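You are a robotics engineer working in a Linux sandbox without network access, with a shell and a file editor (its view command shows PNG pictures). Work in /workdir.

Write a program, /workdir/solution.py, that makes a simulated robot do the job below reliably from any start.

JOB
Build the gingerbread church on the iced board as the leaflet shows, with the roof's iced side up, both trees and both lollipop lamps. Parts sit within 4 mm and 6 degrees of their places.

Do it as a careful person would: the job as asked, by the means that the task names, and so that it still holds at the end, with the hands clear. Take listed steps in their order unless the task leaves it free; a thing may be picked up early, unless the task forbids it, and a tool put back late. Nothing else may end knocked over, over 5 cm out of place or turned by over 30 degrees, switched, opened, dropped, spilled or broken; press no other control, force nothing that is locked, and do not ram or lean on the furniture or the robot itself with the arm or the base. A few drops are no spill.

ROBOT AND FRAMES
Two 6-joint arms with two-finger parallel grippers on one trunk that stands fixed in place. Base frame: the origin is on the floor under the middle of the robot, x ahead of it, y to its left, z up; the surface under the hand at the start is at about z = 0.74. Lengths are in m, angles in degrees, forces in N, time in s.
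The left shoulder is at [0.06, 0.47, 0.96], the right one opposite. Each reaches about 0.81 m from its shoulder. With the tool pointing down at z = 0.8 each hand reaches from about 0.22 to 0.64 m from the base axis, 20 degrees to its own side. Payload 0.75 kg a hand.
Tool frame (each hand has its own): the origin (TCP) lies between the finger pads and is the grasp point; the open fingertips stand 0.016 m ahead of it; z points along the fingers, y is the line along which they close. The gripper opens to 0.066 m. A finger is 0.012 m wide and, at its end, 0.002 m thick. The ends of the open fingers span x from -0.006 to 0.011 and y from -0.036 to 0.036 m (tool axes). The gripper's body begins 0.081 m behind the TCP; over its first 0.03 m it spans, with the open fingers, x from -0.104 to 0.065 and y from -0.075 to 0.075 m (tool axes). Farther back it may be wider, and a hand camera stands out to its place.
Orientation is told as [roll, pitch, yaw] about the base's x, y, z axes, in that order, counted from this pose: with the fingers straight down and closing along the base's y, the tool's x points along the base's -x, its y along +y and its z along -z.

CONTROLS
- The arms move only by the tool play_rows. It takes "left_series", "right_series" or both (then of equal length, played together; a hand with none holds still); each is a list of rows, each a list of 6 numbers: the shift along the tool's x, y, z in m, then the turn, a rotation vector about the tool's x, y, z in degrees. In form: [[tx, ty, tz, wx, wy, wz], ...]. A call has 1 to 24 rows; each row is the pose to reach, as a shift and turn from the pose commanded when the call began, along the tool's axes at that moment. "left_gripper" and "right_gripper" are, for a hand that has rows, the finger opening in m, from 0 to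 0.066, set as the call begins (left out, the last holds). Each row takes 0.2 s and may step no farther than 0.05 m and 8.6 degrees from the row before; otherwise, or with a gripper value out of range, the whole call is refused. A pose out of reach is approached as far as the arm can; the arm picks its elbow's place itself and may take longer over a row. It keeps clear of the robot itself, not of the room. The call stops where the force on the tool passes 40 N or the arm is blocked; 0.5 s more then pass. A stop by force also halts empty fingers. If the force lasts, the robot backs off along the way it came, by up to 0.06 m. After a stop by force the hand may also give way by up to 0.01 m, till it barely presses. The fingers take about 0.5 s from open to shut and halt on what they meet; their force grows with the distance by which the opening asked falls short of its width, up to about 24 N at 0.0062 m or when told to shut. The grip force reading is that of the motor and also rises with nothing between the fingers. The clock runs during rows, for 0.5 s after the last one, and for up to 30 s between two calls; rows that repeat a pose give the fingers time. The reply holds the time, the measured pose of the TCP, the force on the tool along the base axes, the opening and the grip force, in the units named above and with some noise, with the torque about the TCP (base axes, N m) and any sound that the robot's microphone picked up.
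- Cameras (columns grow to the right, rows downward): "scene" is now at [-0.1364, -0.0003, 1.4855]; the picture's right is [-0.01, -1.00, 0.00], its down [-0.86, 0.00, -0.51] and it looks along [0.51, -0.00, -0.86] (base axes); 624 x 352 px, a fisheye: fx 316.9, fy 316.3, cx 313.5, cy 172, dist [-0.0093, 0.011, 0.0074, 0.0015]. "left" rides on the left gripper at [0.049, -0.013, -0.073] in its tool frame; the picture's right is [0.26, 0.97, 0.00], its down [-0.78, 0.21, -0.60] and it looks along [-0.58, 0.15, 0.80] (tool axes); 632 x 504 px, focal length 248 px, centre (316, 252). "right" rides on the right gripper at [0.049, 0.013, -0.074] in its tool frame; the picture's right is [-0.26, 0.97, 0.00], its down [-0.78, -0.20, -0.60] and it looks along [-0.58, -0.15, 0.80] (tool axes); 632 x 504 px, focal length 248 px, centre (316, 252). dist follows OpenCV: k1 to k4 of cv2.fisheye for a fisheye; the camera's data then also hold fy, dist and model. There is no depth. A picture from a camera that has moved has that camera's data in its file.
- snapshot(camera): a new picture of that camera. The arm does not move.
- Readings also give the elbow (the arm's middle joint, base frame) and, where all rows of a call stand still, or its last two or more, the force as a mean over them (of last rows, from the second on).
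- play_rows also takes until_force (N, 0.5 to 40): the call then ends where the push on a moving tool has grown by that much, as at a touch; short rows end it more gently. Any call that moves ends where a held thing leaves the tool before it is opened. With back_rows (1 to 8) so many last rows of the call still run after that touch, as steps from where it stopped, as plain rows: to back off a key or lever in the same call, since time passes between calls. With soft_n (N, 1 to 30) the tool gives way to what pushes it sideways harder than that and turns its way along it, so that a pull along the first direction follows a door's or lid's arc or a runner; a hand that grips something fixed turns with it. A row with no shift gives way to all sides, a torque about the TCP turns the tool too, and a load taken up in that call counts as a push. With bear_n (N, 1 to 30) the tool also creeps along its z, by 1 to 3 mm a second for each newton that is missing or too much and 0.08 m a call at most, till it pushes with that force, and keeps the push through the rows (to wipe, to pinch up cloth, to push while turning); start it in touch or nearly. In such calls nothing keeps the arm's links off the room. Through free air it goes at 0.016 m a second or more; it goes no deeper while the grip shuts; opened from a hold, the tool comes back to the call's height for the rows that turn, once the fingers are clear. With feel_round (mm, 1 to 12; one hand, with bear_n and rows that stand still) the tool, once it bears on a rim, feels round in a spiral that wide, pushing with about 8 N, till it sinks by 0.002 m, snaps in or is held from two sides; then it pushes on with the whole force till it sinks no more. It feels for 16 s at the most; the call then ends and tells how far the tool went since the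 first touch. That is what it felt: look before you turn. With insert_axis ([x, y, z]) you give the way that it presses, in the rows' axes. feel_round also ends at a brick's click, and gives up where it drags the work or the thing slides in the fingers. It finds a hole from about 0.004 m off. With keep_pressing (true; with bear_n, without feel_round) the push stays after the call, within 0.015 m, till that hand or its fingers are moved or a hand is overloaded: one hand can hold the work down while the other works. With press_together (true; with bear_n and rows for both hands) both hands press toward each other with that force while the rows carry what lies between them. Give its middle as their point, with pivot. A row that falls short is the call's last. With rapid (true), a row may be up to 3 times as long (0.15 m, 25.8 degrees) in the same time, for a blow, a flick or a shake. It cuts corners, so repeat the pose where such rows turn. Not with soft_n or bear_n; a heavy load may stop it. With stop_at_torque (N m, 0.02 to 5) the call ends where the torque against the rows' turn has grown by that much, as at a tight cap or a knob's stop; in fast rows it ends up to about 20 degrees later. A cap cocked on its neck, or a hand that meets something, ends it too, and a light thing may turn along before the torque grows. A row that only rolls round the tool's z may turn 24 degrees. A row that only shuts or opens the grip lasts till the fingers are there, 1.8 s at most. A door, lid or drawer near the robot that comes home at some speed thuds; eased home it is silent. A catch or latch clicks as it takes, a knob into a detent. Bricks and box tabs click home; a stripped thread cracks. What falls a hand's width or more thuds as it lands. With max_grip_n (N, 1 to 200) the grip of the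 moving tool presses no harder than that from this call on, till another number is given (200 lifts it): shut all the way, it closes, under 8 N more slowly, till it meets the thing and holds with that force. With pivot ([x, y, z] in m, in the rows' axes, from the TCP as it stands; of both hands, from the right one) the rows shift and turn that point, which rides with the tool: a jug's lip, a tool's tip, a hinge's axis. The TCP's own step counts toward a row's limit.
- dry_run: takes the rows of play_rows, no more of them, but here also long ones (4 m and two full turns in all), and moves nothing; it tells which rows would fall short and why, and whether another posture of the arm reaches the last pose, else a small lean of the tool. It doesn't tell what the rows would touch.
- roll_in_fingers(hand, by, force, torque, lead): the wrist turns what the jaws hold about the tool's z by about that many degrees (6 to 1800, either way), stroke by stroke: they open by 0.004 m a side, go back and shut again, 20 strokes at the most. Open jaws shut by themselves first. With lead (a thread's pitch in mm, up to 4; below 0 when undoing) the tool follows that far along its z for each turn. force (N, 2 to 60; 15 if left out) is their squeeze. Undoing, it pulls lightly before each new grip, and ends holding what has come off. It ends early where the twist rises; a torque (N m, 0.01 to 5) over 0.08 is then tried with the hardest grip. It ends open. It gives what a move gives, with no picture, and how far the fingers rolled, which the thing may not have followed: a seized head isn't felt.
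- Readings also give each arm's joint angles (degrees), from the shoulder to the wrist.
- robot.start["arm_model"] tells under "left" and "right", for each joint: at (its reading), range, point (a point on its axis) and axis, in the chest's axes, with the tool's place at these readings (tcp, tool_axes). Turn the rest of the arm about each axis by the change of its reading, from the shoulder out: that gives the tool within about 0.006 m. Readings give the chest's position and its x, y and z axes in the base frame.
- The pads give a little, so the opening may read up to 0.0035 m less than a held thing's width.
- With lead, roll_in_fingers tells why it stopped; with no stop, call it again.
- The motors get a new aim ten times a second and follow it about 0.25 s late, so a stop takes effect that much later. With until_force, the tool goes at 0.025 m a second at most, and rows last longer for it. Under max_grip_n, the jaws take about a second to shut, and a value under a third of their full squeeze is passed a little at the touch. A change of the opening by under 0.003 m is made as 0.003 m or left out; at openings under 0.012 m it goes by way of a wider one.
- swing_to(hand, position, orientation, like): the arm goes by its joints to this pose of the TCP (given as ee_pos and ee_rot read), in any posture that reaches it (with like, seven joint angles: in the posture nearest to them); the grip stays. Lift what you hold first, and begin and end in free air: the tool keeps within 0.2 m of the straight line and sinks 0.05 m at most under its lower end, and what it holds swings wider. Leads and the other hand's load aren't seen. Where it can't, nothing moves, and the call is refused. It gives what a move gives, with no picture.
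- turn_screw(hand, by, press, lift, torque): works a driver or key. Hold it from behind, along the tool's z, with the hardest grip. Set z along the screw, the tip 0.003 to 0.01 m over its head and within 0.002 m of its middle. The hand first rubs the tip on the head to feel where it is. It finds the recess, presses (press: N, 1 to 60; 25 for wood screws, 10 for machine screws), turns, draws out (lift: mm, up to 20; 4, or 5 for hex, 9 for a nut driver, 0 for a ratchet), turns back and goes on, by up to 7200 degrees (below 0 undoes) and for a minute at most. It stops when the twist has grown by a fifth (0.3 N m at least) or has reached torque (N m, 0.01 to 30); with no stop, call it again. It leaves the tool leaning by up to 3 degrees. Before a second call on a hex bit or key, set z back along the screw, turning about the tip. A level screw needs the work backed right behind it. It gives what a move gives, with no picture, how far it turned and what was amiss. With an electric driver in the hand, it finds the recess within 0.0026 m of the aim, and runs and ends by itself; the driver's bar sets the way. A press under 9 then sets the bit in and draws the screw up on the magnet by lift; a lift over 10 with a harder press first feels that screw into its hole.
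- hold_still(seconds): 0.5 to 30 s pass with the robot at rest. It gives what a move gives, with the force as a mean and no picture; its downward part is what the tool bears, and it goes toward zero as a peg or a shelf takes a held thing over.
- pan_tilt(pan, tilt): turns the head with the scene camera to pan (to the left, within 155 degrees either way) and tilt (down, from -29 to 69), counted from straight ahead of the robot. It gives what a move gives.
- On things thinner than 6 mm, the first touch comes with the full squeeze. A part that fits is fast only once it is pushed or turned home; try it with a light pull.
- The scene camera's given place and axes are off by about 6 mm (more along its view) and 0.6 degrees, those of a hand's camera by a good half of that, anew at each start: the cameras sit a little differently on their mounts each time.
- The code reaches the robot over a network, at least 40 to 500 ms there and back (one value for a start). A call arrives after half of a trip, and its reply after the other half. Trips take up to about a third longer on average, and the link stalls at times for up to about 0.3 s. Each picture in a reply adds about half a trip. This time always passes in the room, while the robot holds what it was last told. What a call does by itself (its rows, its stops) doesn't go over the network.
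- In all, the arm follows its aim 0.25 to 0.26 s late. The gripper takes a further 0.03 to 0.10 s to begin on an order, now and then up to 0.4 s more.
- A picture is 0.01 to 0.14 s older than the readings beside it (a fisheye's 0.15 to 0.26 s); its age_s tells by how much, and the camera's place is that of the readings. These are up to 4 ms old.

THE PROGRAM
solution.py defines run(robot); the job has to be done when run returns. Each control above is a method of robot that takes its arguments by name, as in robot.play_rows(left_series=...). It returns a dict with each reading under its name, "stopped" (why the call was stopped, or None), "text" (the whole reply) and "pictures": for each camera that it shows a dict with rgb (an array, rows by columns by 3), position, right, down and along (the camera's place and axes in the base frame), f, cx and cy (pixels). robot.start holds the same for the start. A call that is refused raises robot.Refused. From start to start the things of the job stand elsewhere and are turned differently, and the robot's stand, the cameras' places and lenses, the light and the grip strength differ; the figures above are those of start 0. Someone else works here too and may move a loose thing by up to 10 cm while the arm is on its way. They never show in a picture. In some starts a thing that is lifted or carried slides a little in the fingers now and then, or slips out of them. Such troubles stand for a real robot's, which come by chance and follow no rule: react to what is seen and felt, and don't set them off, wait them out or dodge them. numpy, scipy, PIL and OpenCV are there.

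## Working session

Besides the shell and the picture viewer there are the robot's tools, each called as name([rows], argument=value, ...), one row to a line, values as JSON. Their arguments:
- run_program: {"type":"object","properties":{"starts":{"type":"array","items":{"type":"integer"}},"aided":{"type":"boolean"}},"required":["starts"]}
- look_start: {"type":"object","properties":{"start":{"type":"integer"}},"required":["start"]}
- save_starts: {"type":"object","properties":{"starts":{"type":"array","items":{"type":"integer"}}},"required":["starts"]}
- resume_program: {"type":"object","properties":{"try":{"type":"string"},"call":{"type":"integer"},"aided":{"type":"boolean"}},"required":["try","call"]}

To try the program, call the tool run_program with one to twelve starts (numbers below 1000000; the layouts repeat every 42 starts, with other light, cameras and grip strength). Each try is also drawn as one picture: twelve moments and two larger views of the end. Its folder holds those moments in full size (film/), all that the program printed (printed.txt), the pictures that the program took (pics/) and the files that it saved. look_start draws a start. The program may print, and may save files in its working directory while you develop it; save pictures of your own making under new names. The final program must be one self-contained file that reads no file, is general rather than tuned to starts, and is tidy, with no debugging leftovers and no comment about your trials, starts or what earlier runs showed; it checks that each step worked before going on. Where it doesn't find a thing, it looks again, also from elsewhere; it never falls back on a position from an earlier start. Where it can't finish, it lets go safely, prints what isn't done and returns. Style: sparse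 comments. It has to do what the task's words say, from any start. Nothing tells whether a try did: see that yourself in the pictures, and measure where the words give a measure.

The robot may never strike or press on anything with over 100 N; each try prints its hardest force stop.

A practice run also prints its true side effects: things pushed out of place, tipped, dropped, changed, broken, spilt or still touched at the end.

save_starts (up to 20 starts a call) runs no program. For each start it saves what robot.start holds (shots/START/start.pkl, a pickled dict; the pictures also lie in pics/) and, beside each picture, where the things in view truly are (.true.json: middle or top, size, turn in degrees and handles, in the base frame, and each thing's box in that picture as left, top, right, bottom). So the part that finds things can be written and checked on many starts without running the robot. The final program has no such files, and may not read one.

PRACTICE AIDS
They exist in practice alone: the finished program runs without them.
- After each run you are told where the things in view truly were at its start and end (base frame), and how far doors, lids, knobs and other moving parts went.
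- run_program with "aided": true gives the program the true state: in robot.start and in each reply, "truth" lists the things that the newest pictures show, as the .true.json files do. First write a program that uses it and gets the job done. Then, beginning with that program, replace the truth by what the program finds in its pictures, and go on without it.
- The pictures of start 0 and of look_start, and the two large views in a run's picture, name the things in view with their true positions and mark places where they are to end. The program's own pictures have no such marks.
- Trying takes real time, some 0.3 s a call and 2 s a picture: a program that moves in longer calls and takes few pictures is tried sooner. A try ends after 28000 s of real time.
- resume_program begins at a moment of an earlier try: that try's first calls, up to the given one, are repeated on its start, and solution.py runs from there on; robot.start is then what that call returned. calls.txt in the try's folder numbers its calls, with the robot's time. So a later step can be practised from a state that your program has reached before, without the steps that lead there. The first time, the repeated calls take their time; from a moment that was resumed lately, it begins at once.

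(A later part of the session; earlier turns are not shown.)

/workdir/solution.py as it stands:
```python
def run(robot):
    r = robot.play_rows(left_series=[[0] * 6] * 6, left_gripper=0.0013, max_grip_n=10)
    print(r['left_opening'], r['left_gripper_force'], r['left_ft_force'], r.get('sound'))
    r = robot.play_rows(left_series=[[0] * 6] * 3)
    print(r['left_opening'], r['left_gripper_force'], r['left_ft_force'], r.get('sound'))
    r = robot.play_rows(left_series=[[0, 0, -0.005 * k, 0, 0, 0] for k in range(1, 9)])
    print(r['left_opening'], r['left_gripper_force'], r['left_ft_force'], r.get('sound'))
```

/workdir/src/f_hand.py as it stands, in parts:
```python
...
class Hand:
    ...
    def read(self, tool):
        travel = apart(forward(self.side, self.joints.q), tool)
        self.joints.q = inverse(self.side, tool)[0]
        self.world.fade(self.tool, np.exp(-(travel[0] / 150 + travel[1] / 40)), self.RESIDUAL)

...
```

resume_program(try="039_start28", call=44, aided=true)

```text
start 28: the program ran to its end; ended at 117 s after 3 calls; force stops 0; side effects: church lamp broken; church lamp is still touched; picture: runs/041_start28/film.png
truly, at the start (base frame, m): iced cake board middle [0.489, 0.032, 0.751], turned -88.0 degrees; gingerbread gable middle [0.51, 0.43, 0.804], turned 0.0 degrees; nave wall middle [0.51, 0.296, 0.781], turned 0.0 degrees; roof panel middle [0.34, 0.43, 0.785], turned 0.0 degrees; tower wall middle [0.534, -0.166, 0.81], turned 2.0 degrees; tower wall middle [0.54, -0.299, 0.81], turned 2.0 degrees; cookie tree half middle [0.419, -0.17, 0.779], turned 2.0 degrees; cookie tree half middle [0.425, -0.304, 0.785], turned 2.0 degrees; lollipop middle [0.298, 0.191, 0.751], turned 145.0 degrees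; gingerbread gable middle [0.51, 0.364, 0.804], turned 0.0 degrees; nave wall middle [0.51, 0.23, 0.781], turned 0.0 degrees; roof panel middle [0.34, 0.364, 0.785], turned 0.0 degrees; tower wall middle [0.537, -0.232, 0.81], turned 2.0 degrees; tower wall middle [0.543, -0.365, 0.81], turned 2.0 degrees; cookie tree half middle [0.422, -0.236, 0.779], turned 2.0 degrees; cookie tree half middle [0.428, -0.37, 0.785], turned 2.0 degrees
truly, at the end (base frame, m): iced cake board middle [0.489, 0.032, 0.751], turned -88.0 degrees; gingerbread gable middle [0.51, 0.43, 0.804], turned 0.0 degrees; nave wall middle [0.51, 0.296, 0.781], turned 0.0 degrees; roof panel middle [0.34, 0.431, 0.785], turned 0.0 degrees; tower wall middle [0.534, -0.166, 0.81], turned 2.0 degrees; tower wall middle [0.54, -0.299, 0.81], turned 2.0 degrees; cookie tree half middle [0.419, -0.17, 0.779], turned 2.0 degrees; cookie tree half middle [0.425, -0.304, 0.785], turned 2.0 degrees; lollipop middle [0.297, 0.191, 0.781], turned 145.0 degrees; gingerbread gable middle [0.51, 0.364, 0.804], turned 0.0 degrees; nave wall middle [0.509, 0.23, 0.781], turned 0.0 degrees; roof panel middle [0.34, 0.365, 0.785], turned 0.0 degrees; tower wall middle [0.537, -0.232, 0.81], turned 2.0 degrees; tower wall middle [0.543, -0.365, 0.81], turned 2.0 degrees; cookie tree half middle [0.422, -0.236, 0.779], turned 2.0 degrees; cookie tree half middle [0.428, -0.37, 0.785], turned 2.0 degrees
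0.003 8.7 [1.7, -1.7, -0.2] None
0.003 8.8 [1.2, -1.2, 0.3] None
0.003 8.4 [-0.2, 0.7, -4.2] None
```

```bash
cd /workdir && sed -i 's/left_gripper=0.0013, max_grip_n=10/left_gripper=0.0022, max_grip_n=5/' solution.py; python3 - <<'EOF'
import re,glob
for f in sorted(glob.glob('/workdir/runs/03[89]_start*/log.txt')):
    L=open(f).read().split('\n');plan=''
    for i,l in enumerate(L):
        if ' plan ' in l: plan=l.split('plan')[1].split('release')[0].split('>')[0]
        if 'take lollipop' in l and float(L[i-1].split()[-1])<6: print(f.split('/')[-2],L[i-1].split()[-1],re.sub(' +',' ',L[i-2].split('line')[1]),re.sub(' +',' ',l.split('lollipop')[1]),re.sub(' +',' ',plan))
EOF
```

```text
038_start2 3.4  l off [ -1.0 0.5 0.5 mm 0.1 0.1 0.5 deg] f [ 0.2 -0.3 1.6]   [ 0.4 -0.0 0.1 mm 0.0 0.0 0.0 deg] (10.6s)  l [-12. 2. 15.] dir [ 0.99 -0.17 -0. ] 
038_start4 3.7  l off [ 1.1 0.0 1.8 mm 0.1 -0.4 0.1 deg] f [-3.8 -0.5 2.4]   [ -0.6 0.0 -0.1 mm -0.0 -0.1 0.0 deg] (11.8s)  l [-12. 3. 31.] dir [ 0.96 -0.27 -0. ] 
038_start5 3.6  l off [ -1.9 0.7 0.4 mm 0.3 0.5 0.1 deg] f [-3.3 1.2 3.1]   [ 1.2 0.0 0.1 mm -0.0 -0.1 0.0 deg] (10.2s)  l [-9. -3. 31.] dir [0.81 0.3 0.5 ] 
038_start6 3.8  l off [ -2.2 -0.3 1.3 mm -0.0 0.2 0.1 deg] f [0.5 0.1 2.1]   [ 2.7 0.0 0.7 mm 0.0 0.3 -0.0 deg] (11.0s)  l [-11. -1. 22.] dir [0.96 0.1 0.26] 
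038_start6 2.8  l off [ -0.3 1.4 0.3 mm 0.1 -0.0 -0.1 deg] f [ 0.8 -0.2 3. ]   [ -1.9 -0.0 0.7 mm 0.0 -0.4 -0.0 deg] (9.3s)  l [-12. 3. 25.] dir [ 0.97 -0.25 -0. ] 
038_start9 3.6  l off [ 0.8 -1.1 0.8 mm -0.1 0.1 -0.0 deg] f [ 0.2 -1. 1.9]   [ -0.7 -0.0 0.7 mm -0.0 -0.4 -0.0 deg] (14.9s)  l [-12. -0. 31.] dir [ 1. 0.03 -0. ] 
038_start9 3.6  l off [ -0.5 -1.3 0.3 mm -0.1 0.1 -0.0 deg] f [-8.4 0.5 2.3]   [ 1.4 -0.0 0.4 mm 0.0 0.1 0.0 deg] (12.6s)  l [-12. -1. 37.] dir [ 1. 0.05 -0. ] 
039_start10 4.0  l off [ 0.4 -0.1 -0.3 mm 0.0 0.2 0.2 deg] f [ 0.1 -0.8 1.3]   [ 1.5 0.0 2.3 mm 0.0 0.3 -0.0 deg] (5.7s) 
039_start14 3.3  l off [ 0.3 0.4 -0.2 mm -0.2 0.2 0.1 deg] f [-3.3 3.6 2.5]   [ 0.0 0.0 0.6 mm 0.0 -0.0 0.0 deg] (5.4s) 
039_start28 2.9  l off [ -0.1 0.5 -0.4 mm -0.2 0.1 0.1 deg] f [0.7 0.1 1.4]   [ -0.2 0.0 2.4 mm 0.0 -0.0 -0.0 deg] (5.8s) 
```

resume_program(try="039_start28", call=44)

```text
start 28: the program ran to its end; ended at 119 s after 3 calls; force stops 0; side effects: church lamp broken; church lamp is still touched; picture: runs/042_start28/film.png
truly, at the start (base frame, m): iced cake board middle [0.489, 0.032, 0.751], turned -88.0 degrees; gingerbread gable middle [0.51, 0.43, 0.804], turned 0.0 degrees; nave wall middle [0.51, 0.296, 0.781], turned 0.0 degrees; roof panel middle [0.34, 0.43, 0.785], turned 0.0 degrees; tower wall middle [0.534, -0.166, 0.81], turned 2.0 degrees; tower wall middle [0.54, -0.299, 0.81], turned 2.0 degrees; cookie tree half middle [0.419, -0.17, 0.779], turned 2.0 degrees; cookie tree half middle [0.425, -0.304, 0.785], turned 2.0 degrees; lollipop middle [0.298, 0.191, 0.751], turned 145.0 degrees; gingerbread gable middle [0.51, 0.364, 0.804], turned 0.0 degrees; nave wall middle [0.51, 0.23, 0.781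], turned 0.0 degrees; roof panel middle [0.34, 0.364, 0.785], turned 0.0 degrees; tower wall middle [0.537, -0.232, 0.81], turned 2.0 degrees; tower wall middle [0.543, -0.365, 0.81], turned 2.0 degrees; cookie tree half middle [0.422, -0.236, 0.779], turned 2.0 degrees; cookie tree half middle [0.428, -0.37, 0.785], turned 2.0 degrees
truly, at the end (base frame, m): iced cake board middle [0.489, 0.032, 0.751], turned -88.0 degrees; gingerbread gable middle [0.51, 0.43, 0.804], turned 0.0 degrees; nave wall middle [0.51, 0.296, 0.781], turned 0.0 degrees; roof panel middle [0.34, 0.43, 0.785], turned 0.0 degrees; tower wall middle [0.534, -0.166, 0.81], turned 2.0 degrees; tower wall middle [0.54, -0.299, 0.81], turned 2.0 degrees; cookie tree half middle [0.419, -0.17, 0.779], turned 2.0 degrees; cookie tree half middle [0.425, -0.304, 0.785], turned 2.0 degrees; lollipop middle [0.3, 0.19, 0.783], turned 145.0 degrees; gingerbread gable middle [0.51, 0.364, 0.804], turned 0.0 degrees; nave wall middle [0.51, 0.23, 0.781], turned 0.0 degrees; roof panel middle [0.34, 0.364, 0.785], turned 0.0 degrees; tower wall middle [0.537, -0.232, 0.81], turned 2.0 degrees; tower wall middle [0.543, -0.365, 0.81], turned 2.0 degrees; cookie tree half middle [0.422, -0.236, 0.779], turned 2.0 degrees; cookie tree half middle [0.428, -0.37, 0.785], turned 2.0 degrees
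0.002 33.2 [0.5, -0.4, 0.9] None
0.002 33.1 [0.4, 0.6, 0.2] None
0.002 33.0 [-0.9, 0.3, -4.7] None
```

```bash
cd /workdir && cat solution.py | head -50 && wc -l src/*.py
```

```text
def run(robot):
    r = robot.play_rows(left_series=[[0] * 6] * 6, left_gripper=0.0022, max_grip_n=5)
    print(r['left_opening'], r['left_gripper_force'], r['left_ft_force'], r.get('sound'))
    r = robot.play_rows(left_series=[[0] * 6] * 3)
    print(r['left_opening'], r['left_gripper_force'], r['left_ft_force'], r.get('sound'))
    r = robot.play_rows(left_series=[[0, 0, -0.005 * k, 0, 0, 0] for k in range(1, 9)])
    print(r['left_opening'], r['left_gripper_force'], r['left_ft_force'], r.get('sound'))
   285 src/a_base.py
   132 src/b_shapes.py
   167 src/c_edges.py
    60 src/d_kin.py
   230 src/e_world.py
   152 src/f_hand.py
    97 src/g_routes.py
   189 src/h_sight.py
   298 src/i_plan.py
   455 src/j_work.py
  2065 total
```

```bash
cd /workdir && cat src/j_work.py
```

```text
# ---------------------------------------------------------------- the work

DOUBTFUL = 2


def squeeze(kind, width):
    """In N. A lamp's head and the spire dent, and plates crack when they are pressed edge to edge."""
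    return {'lollipop': 3 if width > 6 else 10, 'spire': 5}.get(kind, 8 if width > 25 else 18)


class Builder(Planner):
    """Finds the parts, carries each to its place and checks it there."""

    def __init__(self, robot):
        super().__init__(robot)
        self.goals, self.confirmed = leaflet(), None

    def find_from_above(self, body):
        for hand in self.hands:
            self.park(hand)
        for pan, tilt in ((0, 52), (0, 42), (25, 55), (-25, 55)):
            self.robot.pan_tilt(pan=pan, tilt=tilt)
            if self.find_big(self.picture('scene', self.head), body):
                return
        raise Failed('the %s was not found' % body.kind)

    def overview(self, hand, spot, bodies, error, distance=260):
        """A picture from high up, searched for the parts that are missing."""
        picture = self.watch(hand, spot, bodies, error, (distance - 20, distance + 20), elevations=(45, 88), room=28)
        for part in self.parts if picture else ():
            if not part.known:
                self.hunt(part, picture, hand.camera)

    def survey(self):
        for hand in self.hands:
            self.anchor(hand, self.home(hand))
        for body in (*self.trays, self.board):
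            self.find_from_above(body)
        self.leaflet_anchor = self.trays[0].pose
        for hand, tray, e in zip(self.hands, self.trays, (1, -1)):
            calibration = np.eye(len(self.world.P))[np.r_[hand.joints.slot, hand.camera.slot]]
            calibration *= np.repeat([300, 100, 1 / MM], [6, 3, 3])[:, None]
            stops = [(tray, (-50, e * 100, 30), 290), (tray, (-190, e * 30, 20), 260), (tray, (-190, e * 170, 20), 260)]
            for body, spot, distance in stops + [(self.board, (0, 0, 0), 260)] * 3:
                bodies = [b for b in self.things if body in (b, b.parent)]
                self.overview(hand, apply(body.pose, np.array(spot) * MM), bodies, calibration, distance)
            self.park(hand)
        self.surveyed = True
        for part in self.parts:
            if not part.known:
                part.local = self.trays[part.kind != 'lollipop'].pose @ shift(-210)
                with contextlib.suppress(Failed):
                    self.search(part)

    def free_hand_near(self, spot):
        return min((hand for hand in self.hands if not hand.held), key=lambda hand: norm(SHOULDER[hand.side] - spot))

    def pose_error(self, body, against):
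        error = self.error_rows(body, [against], moved(EYE, body.middle), [20, 20, 20])
        return error * (np.r_[norm(np.cross(body.pose[:3, 2], np.eye(3))), 1, 1, 1][:, None] if body.kind in BARRELS else 1)

    def confirm(self, body, views=3, tolerance=1.3):
        """Looks from a few sides; returns whether the body is where it is thought to be."""
        hand, fits, placed = self.free_hand_near(body.middle), [], body.parent is self.board
        self.park(self.other(hand))
        for _ in range(views):
            error = self.pose_error(body, self.board if placed else hand.camera)
            if self.watch(hand, body.middle, [body] + [self.board] * placed, error, suspects=[body]) and body.seen > 20:
                fits.append(body.fit)
                if body.fit > World.GOOD and self.uncertainty(error) < tolerance:
                    break
        body.strikes, self.confirmed = 0, body
        if placed:
            return not fits or max(fits) > World.FAIR + 0.05
        return len(fits) > 0 and np.mean(fits[-2:]) > World.GOOD - 0.05

    def lose(self, part):
        self.world.attach(part, None, part.pose, spread(0, 0))
        part.known = False
        for goal in self.goals:
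            goal.part = None if goal.part is part else goal.part

    def search(self, part):
        """Looks over the table, first where the part was last."""
        last = np.r_[part.middle[:2], TABLE]
        spots = [np.array([x, y, TABLE]) for x in (0.3, 0.45, 0.6) for y in np.arange(-0.5, 0.7, 0.16)]
        for spot in ([last, last] if last[0] > 0.1 else []) + sorted(spots, key=lambda spot: norm(spot - last)):
            hand = self.free_hand_near(spot)
            self.park(self.other(hand))
            self.overview(hand, spot, [self.board], np.zeros((1, len(self.world.P))), 240)
            if part.known and self.confirm(part):
                return
            part.known = False
        raise Failed('the %s was not found' % part.kind)

    def draw_board_near(self):
        """Slides the board toward the robot by a lamp socket, so that both arms reach all of it."""
        board, T = self.board, self.board.pose
        front = apply(T, board.shape.corners)[:, 0].min()
        way = min(T[0, 3] - 0.35, front - (self.leaflet_anchor[0, 3] - 0.28)) / MM

        def run_up(b):
            gaps = [b.shape.clearance(BOARD_SLAB.skin, inv(b.pose) @ shift(-d) @ T) for d in np.arange(0, max(way, 0) + 5, 5)]
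            return next((5 * k - 5 for k, gap in enumerate(gaps) if gap < min(gaps[0] - 1, 5)), way)

        for part in self.parts:
            if part.known and not part.parent and run_up(part) < way - 25:
                self.put_aside(part, [(board.shape, shift(-way) @ T)])
        way = min(run_up(b) for b in self.things if b.known and not b.parent and b is not board)
        if way < 25:
            return
        G = np.array([shift(u, FRONT_V, 7) @ spin @ turn('y', tilt) @ DOWN @ shift(-3, 0, -12)
                      for u in LAMP_U for spin in SPINS for tilt in (-30, -15, 0, 15, 30)])
        stage = Stage(self.hands, T[None], norm(G[:, :3, 3]) / (40 * MM) + 8 * G[:, 2, 2], G, [34] * len(G), [34] * len(G), 0,
                      self.obstacles())
        best = stage.settle(np.array([reach_cost(hand, np.array([T @ G, shift(-way) @ T @ G])) for hand in self.hands]))
        if best:
            hand = self.hands[best[0]]
            self.park(self.other(hand))
            self.close_on(hand, board, G[best[1]], 18)
            before = hand.tool.pose
            self.line(hand, shift(-way) @ before, 8)
            after = moved(board.pose, (hand.tool.pose - before)[:3, 3] * [1, 1, 0])
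            self.world.attach(board, None, after, level(5, 2, 0.3, 0.5), moved(EYE, hand.tool.pose[:3, 3]))
            self.let_go(hand, 40)
            self.look(hand, [board])
            board.strikes = DOUBTFUL if board.fit < World.GOOD else 0
            self.park(hand)

    def close_on(self, hand, body, G, width):
        before, around = body.pose @ G @ shift(z=-BACK_OFF), self.obstacles([body], [self.other(hand)])
        narrow = max((opened(body.kind, width, room) for room in (ROOM_TO_GRASP, 12, ROOM_TO_LET_GO)),
                     key=lambda w: w / 10 + around.clearance(gripper_skin(w), body.pose @ G, 4))
        obstacles = self.obstacles(arms=[self.other(hand)])
        free = [w for w in (Hand.WIDE, 45) if obstacles.clearance(hand.skin(hand.solve(before)[0], w)) > 10]
        self.go(hand, before, max(free + [narrow]))
        expected = body.middle
        self.look(hand, [body] * (self.other(hand).held is not body))
        unlike, self.confirmed = body.seen > 25 and body.fit < World.FAIR and body is not self.confirmed, None
        if unlike or norm(body.middle - expected) > 6 * MM:
            body.strikes = DOUBTFUL
            raise Failed('the %s is not where it was' % body.kind)
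        self.grip(hand, narrow)
        for _ in range(3):
            self.line(hand, body.pose @ G @ shift(z=-22))
            self.line(hand, body.pose @ G, 6)
            if apart(hand.tool.pose, body.pose @ G)[0] < 3:
                break
        self.grip(hand, 0, 6, max_grip_n=squeeze(body.kind, width))
        if not max(width - 6, 0.5) < hand.opening < width + 2:
            self.let_go(hand, narrow)
            self.world.loosen(body, spread(3, 4) if body in self.parts else level(3, 4))
            body.strikes = DOUBTFUL
            raise Failed('the fingers missed the ' + body.kind)

    def take(self, hand, part, G, width):
        self.close_on(hand, part, G, width)
        slid = expm(logm(inv(part.pose @ G) @ hand.tool.pose) * [0, 1, 0, 1, 0, 1])
        self.world.attach(part, hand.tool, hand.tool.pose @ inv(G @ slid), spread((1, 2, 1), (1, 0.3, 1)), hand.tool.pose)
        hand.held, hand.width = part, width

    def pick_up(self, part, lift):
        """Takes a part, wherever it is to go. Returns the hand, or None if neither can."""
        G, widths, costs = grasps(part.kind)
        stage = self.picking(part, G, widths, costs + 0.5 * self.rng.random(len(costs)), lift)
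        if not (best := stage.settle(0)):
            return None
        hand = self.hands[best[0]]
        self.park(self.other(hand))
        self.take(hand, part, inv(part.pose) @ stage.chosen[best] @ G[best[1]], widths[best[1]])
        return hand

    def put_aside(self, part, keep_clear):
        if self.confirm(part) and (hand := self.pick_up(part, 40)):
            self.line(hand, shift(z=40) @ hand.tool.pose, 7)
            self.set_down(hand, keep_clear)
            self.search(part)

    def let_go(self, hand, opening):
        if hand.held and hand.held.kind == 'lollipop':
            self.grip(hand, hand.opening + 3.2, 5)  # It stays upright best if it lands between close fingers.
        else:
            self.follow(hand, [hand.q])  # An arm that still presses would spring aside.
        self.grip(hand, opening, 3)
        hand.held = None
        self.line(hand, hand.tool.pose @ shift(z=-BACK_OFF), 7)

    def measure_held(self, hand, against, focus, tolerance, keep_clear=()):
        """Looks at the held part with the other hand until its pose is known well enough."""
        part, watcher = hand.held, self.other(hand)
        self.world.loosen(part, spread((0.5, 3, 0.5), (1.5, 0.1, 1.5)), hand.tool.pose)
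        spin = 0 if part.kind in BARRELS else part.shape.radius / MM / 2
        error = self.error_rows(part, against, moved(part.pose, focus - part.pose[:3, 3]), [20, 20, spin])
        bodies = [part] + [b for b in against if b.shape]
        for _ in range(3):
            seen = self.watch(watcher, focus, bodies, error, suspects=bodies, extra=keep_clear)
            fits = {b: b.fit for b in bodies if b.seen > 25 and seen}
            if min(fits.values(), default=0) > World.FAIR and self.uncertainty(error) < tolerance:
                return
        if min(fits.values(), default=1) < World.FAIR:
            raise Failed('things do not look as expected around the held ' + part.kind)

    def measure_over(self, goal, hand, T):
        """Measures the held part against what it is to stand on, leaving the way to the tool pose T free."""
        self.look(hand, [self.board])
        way = gripper(T, Hand.WIDE) + gripper(T @ shift(z=-BACK_OFF), Hand.WIDE) + gripper(shift(z=goal.hover) @ T, Hand.WIDE)
        self.measure_held(hand, [g.part for g in goal.supports] or [self.board], hand.held.pose[:3, 3] - [0, 0, 10 * MM], 0.9, way)

    def carry(self, part, goal):
        """Brings the part above its place. Returns the hand and the pose, relative to the target, to let go at."""
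        hand = next((hand for hand in self.hands if hand.held is part), None)
        if not hand:
            (hand, G, width, _), *_ = self.plan(part, goal)[0]
            self.park(self.other(hand))
            self.take(hand, part, G, width)
            self.line(hand, shift(z=40) @ hand.tool.pose, 7)
        for _ in range(6):
            self.park(self.other(hand))
            holds, release = self.plan(part, goal)
            planned, other = inv(part.local), self.other(hand)
            if len(holds) > 1:
                _, G, width, at = holds[1]
                self.go(hand, at @ planned)
                self.measure_held(hand, [other.camera], part.middle, 1.5)
            else:
                T = self.board.pose @ goal.target() @ release @ planned
                self.go(hand, shift(z=goal.hover) @ T)
                self.measure_over(goal, hand, T)
            mm, degrees = apart(planned, inv(part.local))
            if mm > 4 or degrees > 7:
                continue
            if len(holds) == 1:
                return hand, release
            self.take(other, part, G, width)
            self.let_go(hand, opened(part.kind, hand.width, ROOM_TO_GRASP))
            hand = other
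        raise Failed('the %s never came to lie well in a hand' % part.kind)

    def glance(self, goal, hand):
        """The other hand looks again, from where it is, at the held part and what it is to stand on."""
        self.world.loosen(hand.held, spread((0.1, 1, 0.1), (0.5, 0.03, 0.5)), hand.tool.pose)
        self.look(self.other(hand), [hand.held] + [g.part for g in goal.supports])

    def peck(self, goal, hand, place, top, bottom):
        """Lines the part up just above a tight passage and sinks, barely pressing. Returns whether it got through."""
        part = hand.held

        def height():
            return (part.pose - place(0))[2, 3] / MM

        for k in range(5):
            above, low = (place(top + lift) @ inv(part.local) for lift in (10, 3))
            self.follow(hand, self.line_path(hand, hand.tool.pose, above, 4) + self.line_path(hand, above, low, 4))
            if not k:
                self.glance(goal, hand)
            point = part.pose[:3, 3] + [0, 0, top * MM / 3]
            off = logm(moved(place(top + 3), -point) @ inv(moved(part.pose, -point)))
            if not top or norm(off * [15, 15, 30, 1 / MM, 1 / MM, 0]) < 0.6 + 0.15 * k:
                break
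        level = (top + 3 + height()) / 2
        for aim in [*np.arange(top - 3.5, -2, -1.5), -2.5]:
            self.sink(hand, level - aim)
            level = aim
            if height() - aim > goal.lag:
                return False
            if bottom and height() < bottom - 4:
                break
        return True

    def seat(self, goal, hand, release):
        """Lowers the part into its place, measuring anew wherever it catches, and lets go."""
        part, aim = hand.held, np.zeros(2)

        def place(lift):
            return shift(*aim, lift) @ self.board.pose @ goal.target(lift) @ release

        def height():
            return (part.pose - place(0))[2, 3] / MM

        def rise(to):
            self.line(hand, shift(z=max(to - height(), 0)) @ hand.tool.pose, 4)

        def measure():
            self.world.loosen(self.board, level(0.1, 0.4))
            for support in goal.supports:
                self.world.loosen(support.part, spread(0.4, 0.3))
            self.measure_over(goal, hand, place(0) @ inv(part.local))

        def landed(check):
            if height() < 3:
                check()
            return (apply(part.pose, part.shape.corners) - apply(place(0), part.shape.corners))[:, 2].max() < 2 * MM

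        try:
            for attempt in range(10):
                gates, aim = goal.ahead(height()), 0.15 * attempt * self.rng.uniform(-1, 1, 2)
                if attempt or height() < gates[0][0] + 7:
                    rise(gates[0][0] + 10)
                    measure()
                for gate in gates:
                    if not self.peck(goal, hand, place, *gate):
                        break
                if landed(lambda: self.glance(goal, hand)) or landed(measure):
                    break
            else:
                raise Failed('the %s does not go in' % part.kind)
        except Failed:
            rise(goal.hover)
            raise
        self.leave(goal, hand)

    def leave(self, goal, hand):
        """Lets go of the part in its place and looks at what it and its supports do."""
        part, world, supports = hand.held, self.world, [g.part for g in goal.supports]
        world.attach(part, self.board, self.board.pose @ goal.target(), spread(goal.play, 0.8))
        goal.part = part
        self.let_go(hand, opened(part.kind, hand.width, ROOM_TO_LET_GO))
        world.loosen(self.board, level(0.1, 0.3))
        for support in supports:
            world.loosen(support, spread((1, 0.3, 0.3), 0.3))
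        fits = []
        for looker in (self.other(hand), hand):
            self.look(looker, [part, *supports])
            fits += [part.fit] if part.seen > 25 else []
        if min(fits, default=0) < World.GOOD - 0.05:
            part.strikes = DOUBTFUL

    def buried(self, part):
        """Whether parts of later steps lie on it."""
        placed = [g.part for g in self.goals if g.part]
        later = placed[placed.index(part) + 1:] if part in placed else []
        return max(self.world.overlap(part, shift(z=z) @ part.pose, later) for z in (4, 8, 12)) > 1.5

    def straighten(self, goal):
        """Has a close look at a part that seems to stand off, and if it does, puts it in anew."""
        part = goal.part
        goal.nudges -= 1
        self.world.loosen(part, spread(1.5, 1.5))
        release = goal.releases[0][0]
        if not self.confirm(part):
            self.lose(part)
        elif goal.crooked() and (hand := self.pick_up(part, release[2, 3] / MM + goal.gates[-1][0] + 10)):
            self.seat(goal, hand, release)

    def inspect(self):
        """Looks the finished church over once more, the parts that topple easily first."""
        goals = [goal for goal in self.goals if not self.buried(goal.part)]
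        for goal in goals:
            self.world.loosen(goal.part, spread(goal.play, 0.5))
        for goal in goals[::-1]:
            if self.uncertainty(self.pose_error(goal.part, self.board)) > 1.2 and not self.confirm(goal.part, 2, 1):
                goal.part.strikes = DOUBTFUL

    def tidy_up(self):
        """Parks the arms and has another look at all that is in doubt."""
        for hand in self.hands:
            if hand.held and hand.opening < max(hand.width - 7, 0.5):
                self.lose(hand.held)
                hand.held = None
        for hand in sorted(self.hands, key=lambda hand: bool(hand.held)):
            self.park(hand)
        for body in sorted(self.things, key=lambda body: -body.middle[2] if body in self.parts else -9):
            doubtful = body.known and body.strikes >= DOUBTFUL and body not in [hand.held for hand in self.hands]
            if doubtful and not self.buried(body) and not self.confirm(body):
                if body in self.parts:
                    self.lose(body)
                else:
                    self.find_from_above(body)
                    self.confirm(body)
        for goal in self.goals:
            if goal.part and (goal.part.parent is not self.board or goal.miss() > 3 and not self.buried(goal.part)):
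                goal.part = None

    def install(self, goal):
        spare = [p for p in self.parts if p.kind == goal.kind and p not in [g.part for g in self.goals]]
        held = [hand.held for hand in self.hands]
        spare.sort(key=lambda p: (p not in held, not p.known, norm(p.middle - self.board.middle)))
        part = spare[0 if spare[0] in held else goal.setbacks // 2 % len(spare)]
        if not part.known:
            goal.setbacks += 2
            self.search(part)
            goal.setbacks -= 2
        elif not part.parent and not self.confirm(part):
            self.lose(part)
            raise Failed('the %s is not where it was' % part.kind)
        self.seat(goal, *self.carry(part, goal))

    def build(self):
        self.survey()
        for _ in range(3):
            with contextlib.suppress(Failed):
                self.tidy_up()
                self.draw_board_near()
        inspected, goal = False, self.goals[0]
        while goal.setbacks < 7:
            try:
                self.tidy_up()
                busy = any(hand.held for hand in self.hands)
                askew = [g for g in self.goals if g.part and g.nudges and g.crooked() and not busy and not self.buried(g.part)]
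                empty = [g for g in self.goals if not g.part]
                if askew or empty:
                    inspected, goal = False, (askew + empty)[0]
                    (self.straighten if askew else self.install)(goal)
                elif inspected:
                    return
                else:
                    self.inspect()
                    inspected = True
            except Failed as problem:
                goal.setbacks += 1
                print('Trying again:', problem)
        raise Failed('the %s could not be put in its place' % goal.kind)

    def set_down(self, hand, keep_clear=()):
        """Lays what the hand holds on a spot of the table with room around it."""
        part, options = hand.held, []
        obstacles, things = self.obstacles([part], [self.other(hand)], keep_clear), Obstacles([*self.world.placed([part]), *keep_clear])
        skin = np.r_[gripper_skin(opened(part.kind, hand.width, ROOM_TO_GRASP)), placed_skin(part.shape.skin, part.local)]
        for k, (x, y, yaw, tilt, roll) in enumerate(self.rng.uniform((-220, -720, 0, 0, 0), (50, 300, 360, 80, 360), (2000, 5))):
            T = turn('z', yaw) @ (turn('y', tilt) @ DOWN @ turn('z', roll) if k % 2 else hand.tool.pose)
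            T[:3, 3] += apply(self.leaflet_anchor, np.array([x, y, 0]) * MM) - apply(T @ part.local, part.shape.middle)
            T[2, 3] += TABLE + 3 * MM - (apply(T, skin[:, :3])[:, 2] - skin[:, 3]).min()
            cost = reach_cost(hand, np.array([T, shift(z=50) @ T, T @ shift(z=-BACK_OFF)]))
            if np.isfinite(cost):
                height, room = apply(T @ part.local, part.shape.middle)[2] / MM, things.clearance(part.shape.skin, T @ part.local, 70)
                options.append((cost + height / 2 - room / 10, T))
        for _, T in sorted(options, key=lambda option: option[0]):
            if obstacles.clearance(skin, T) > 2 and self.travel(hand, hand.solve(shift(z=50) @ T)[0]):
                self.line(hand, T, 5)
                break
        self.lose(part)
        self.let_go(hand, opened(part.kind, hand.width, ROOM_TO_GRASP))

    def finish(self):
        """Frees and parks the hands, and tells what is not done."""
        for hand in self.hands:
            with contextlib.suppress(Failed):
                if hand.held:
                    self.set_down(hand)
            with contextlib.suppress(Failed):
                self.park(hand)
        for goal in self.goals:
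            if not goal.part or goal.miss() > 1:
                print('Not done: %s %s.' % (goal.kind, 'sits askew' if goal.part else 'is not in its place'))


def run(robot):
    builder = Builder(robot)
    try:
        builder.build()
    except Failed as problem:
        print('Giving up:', problem)
    builder.finish()
```

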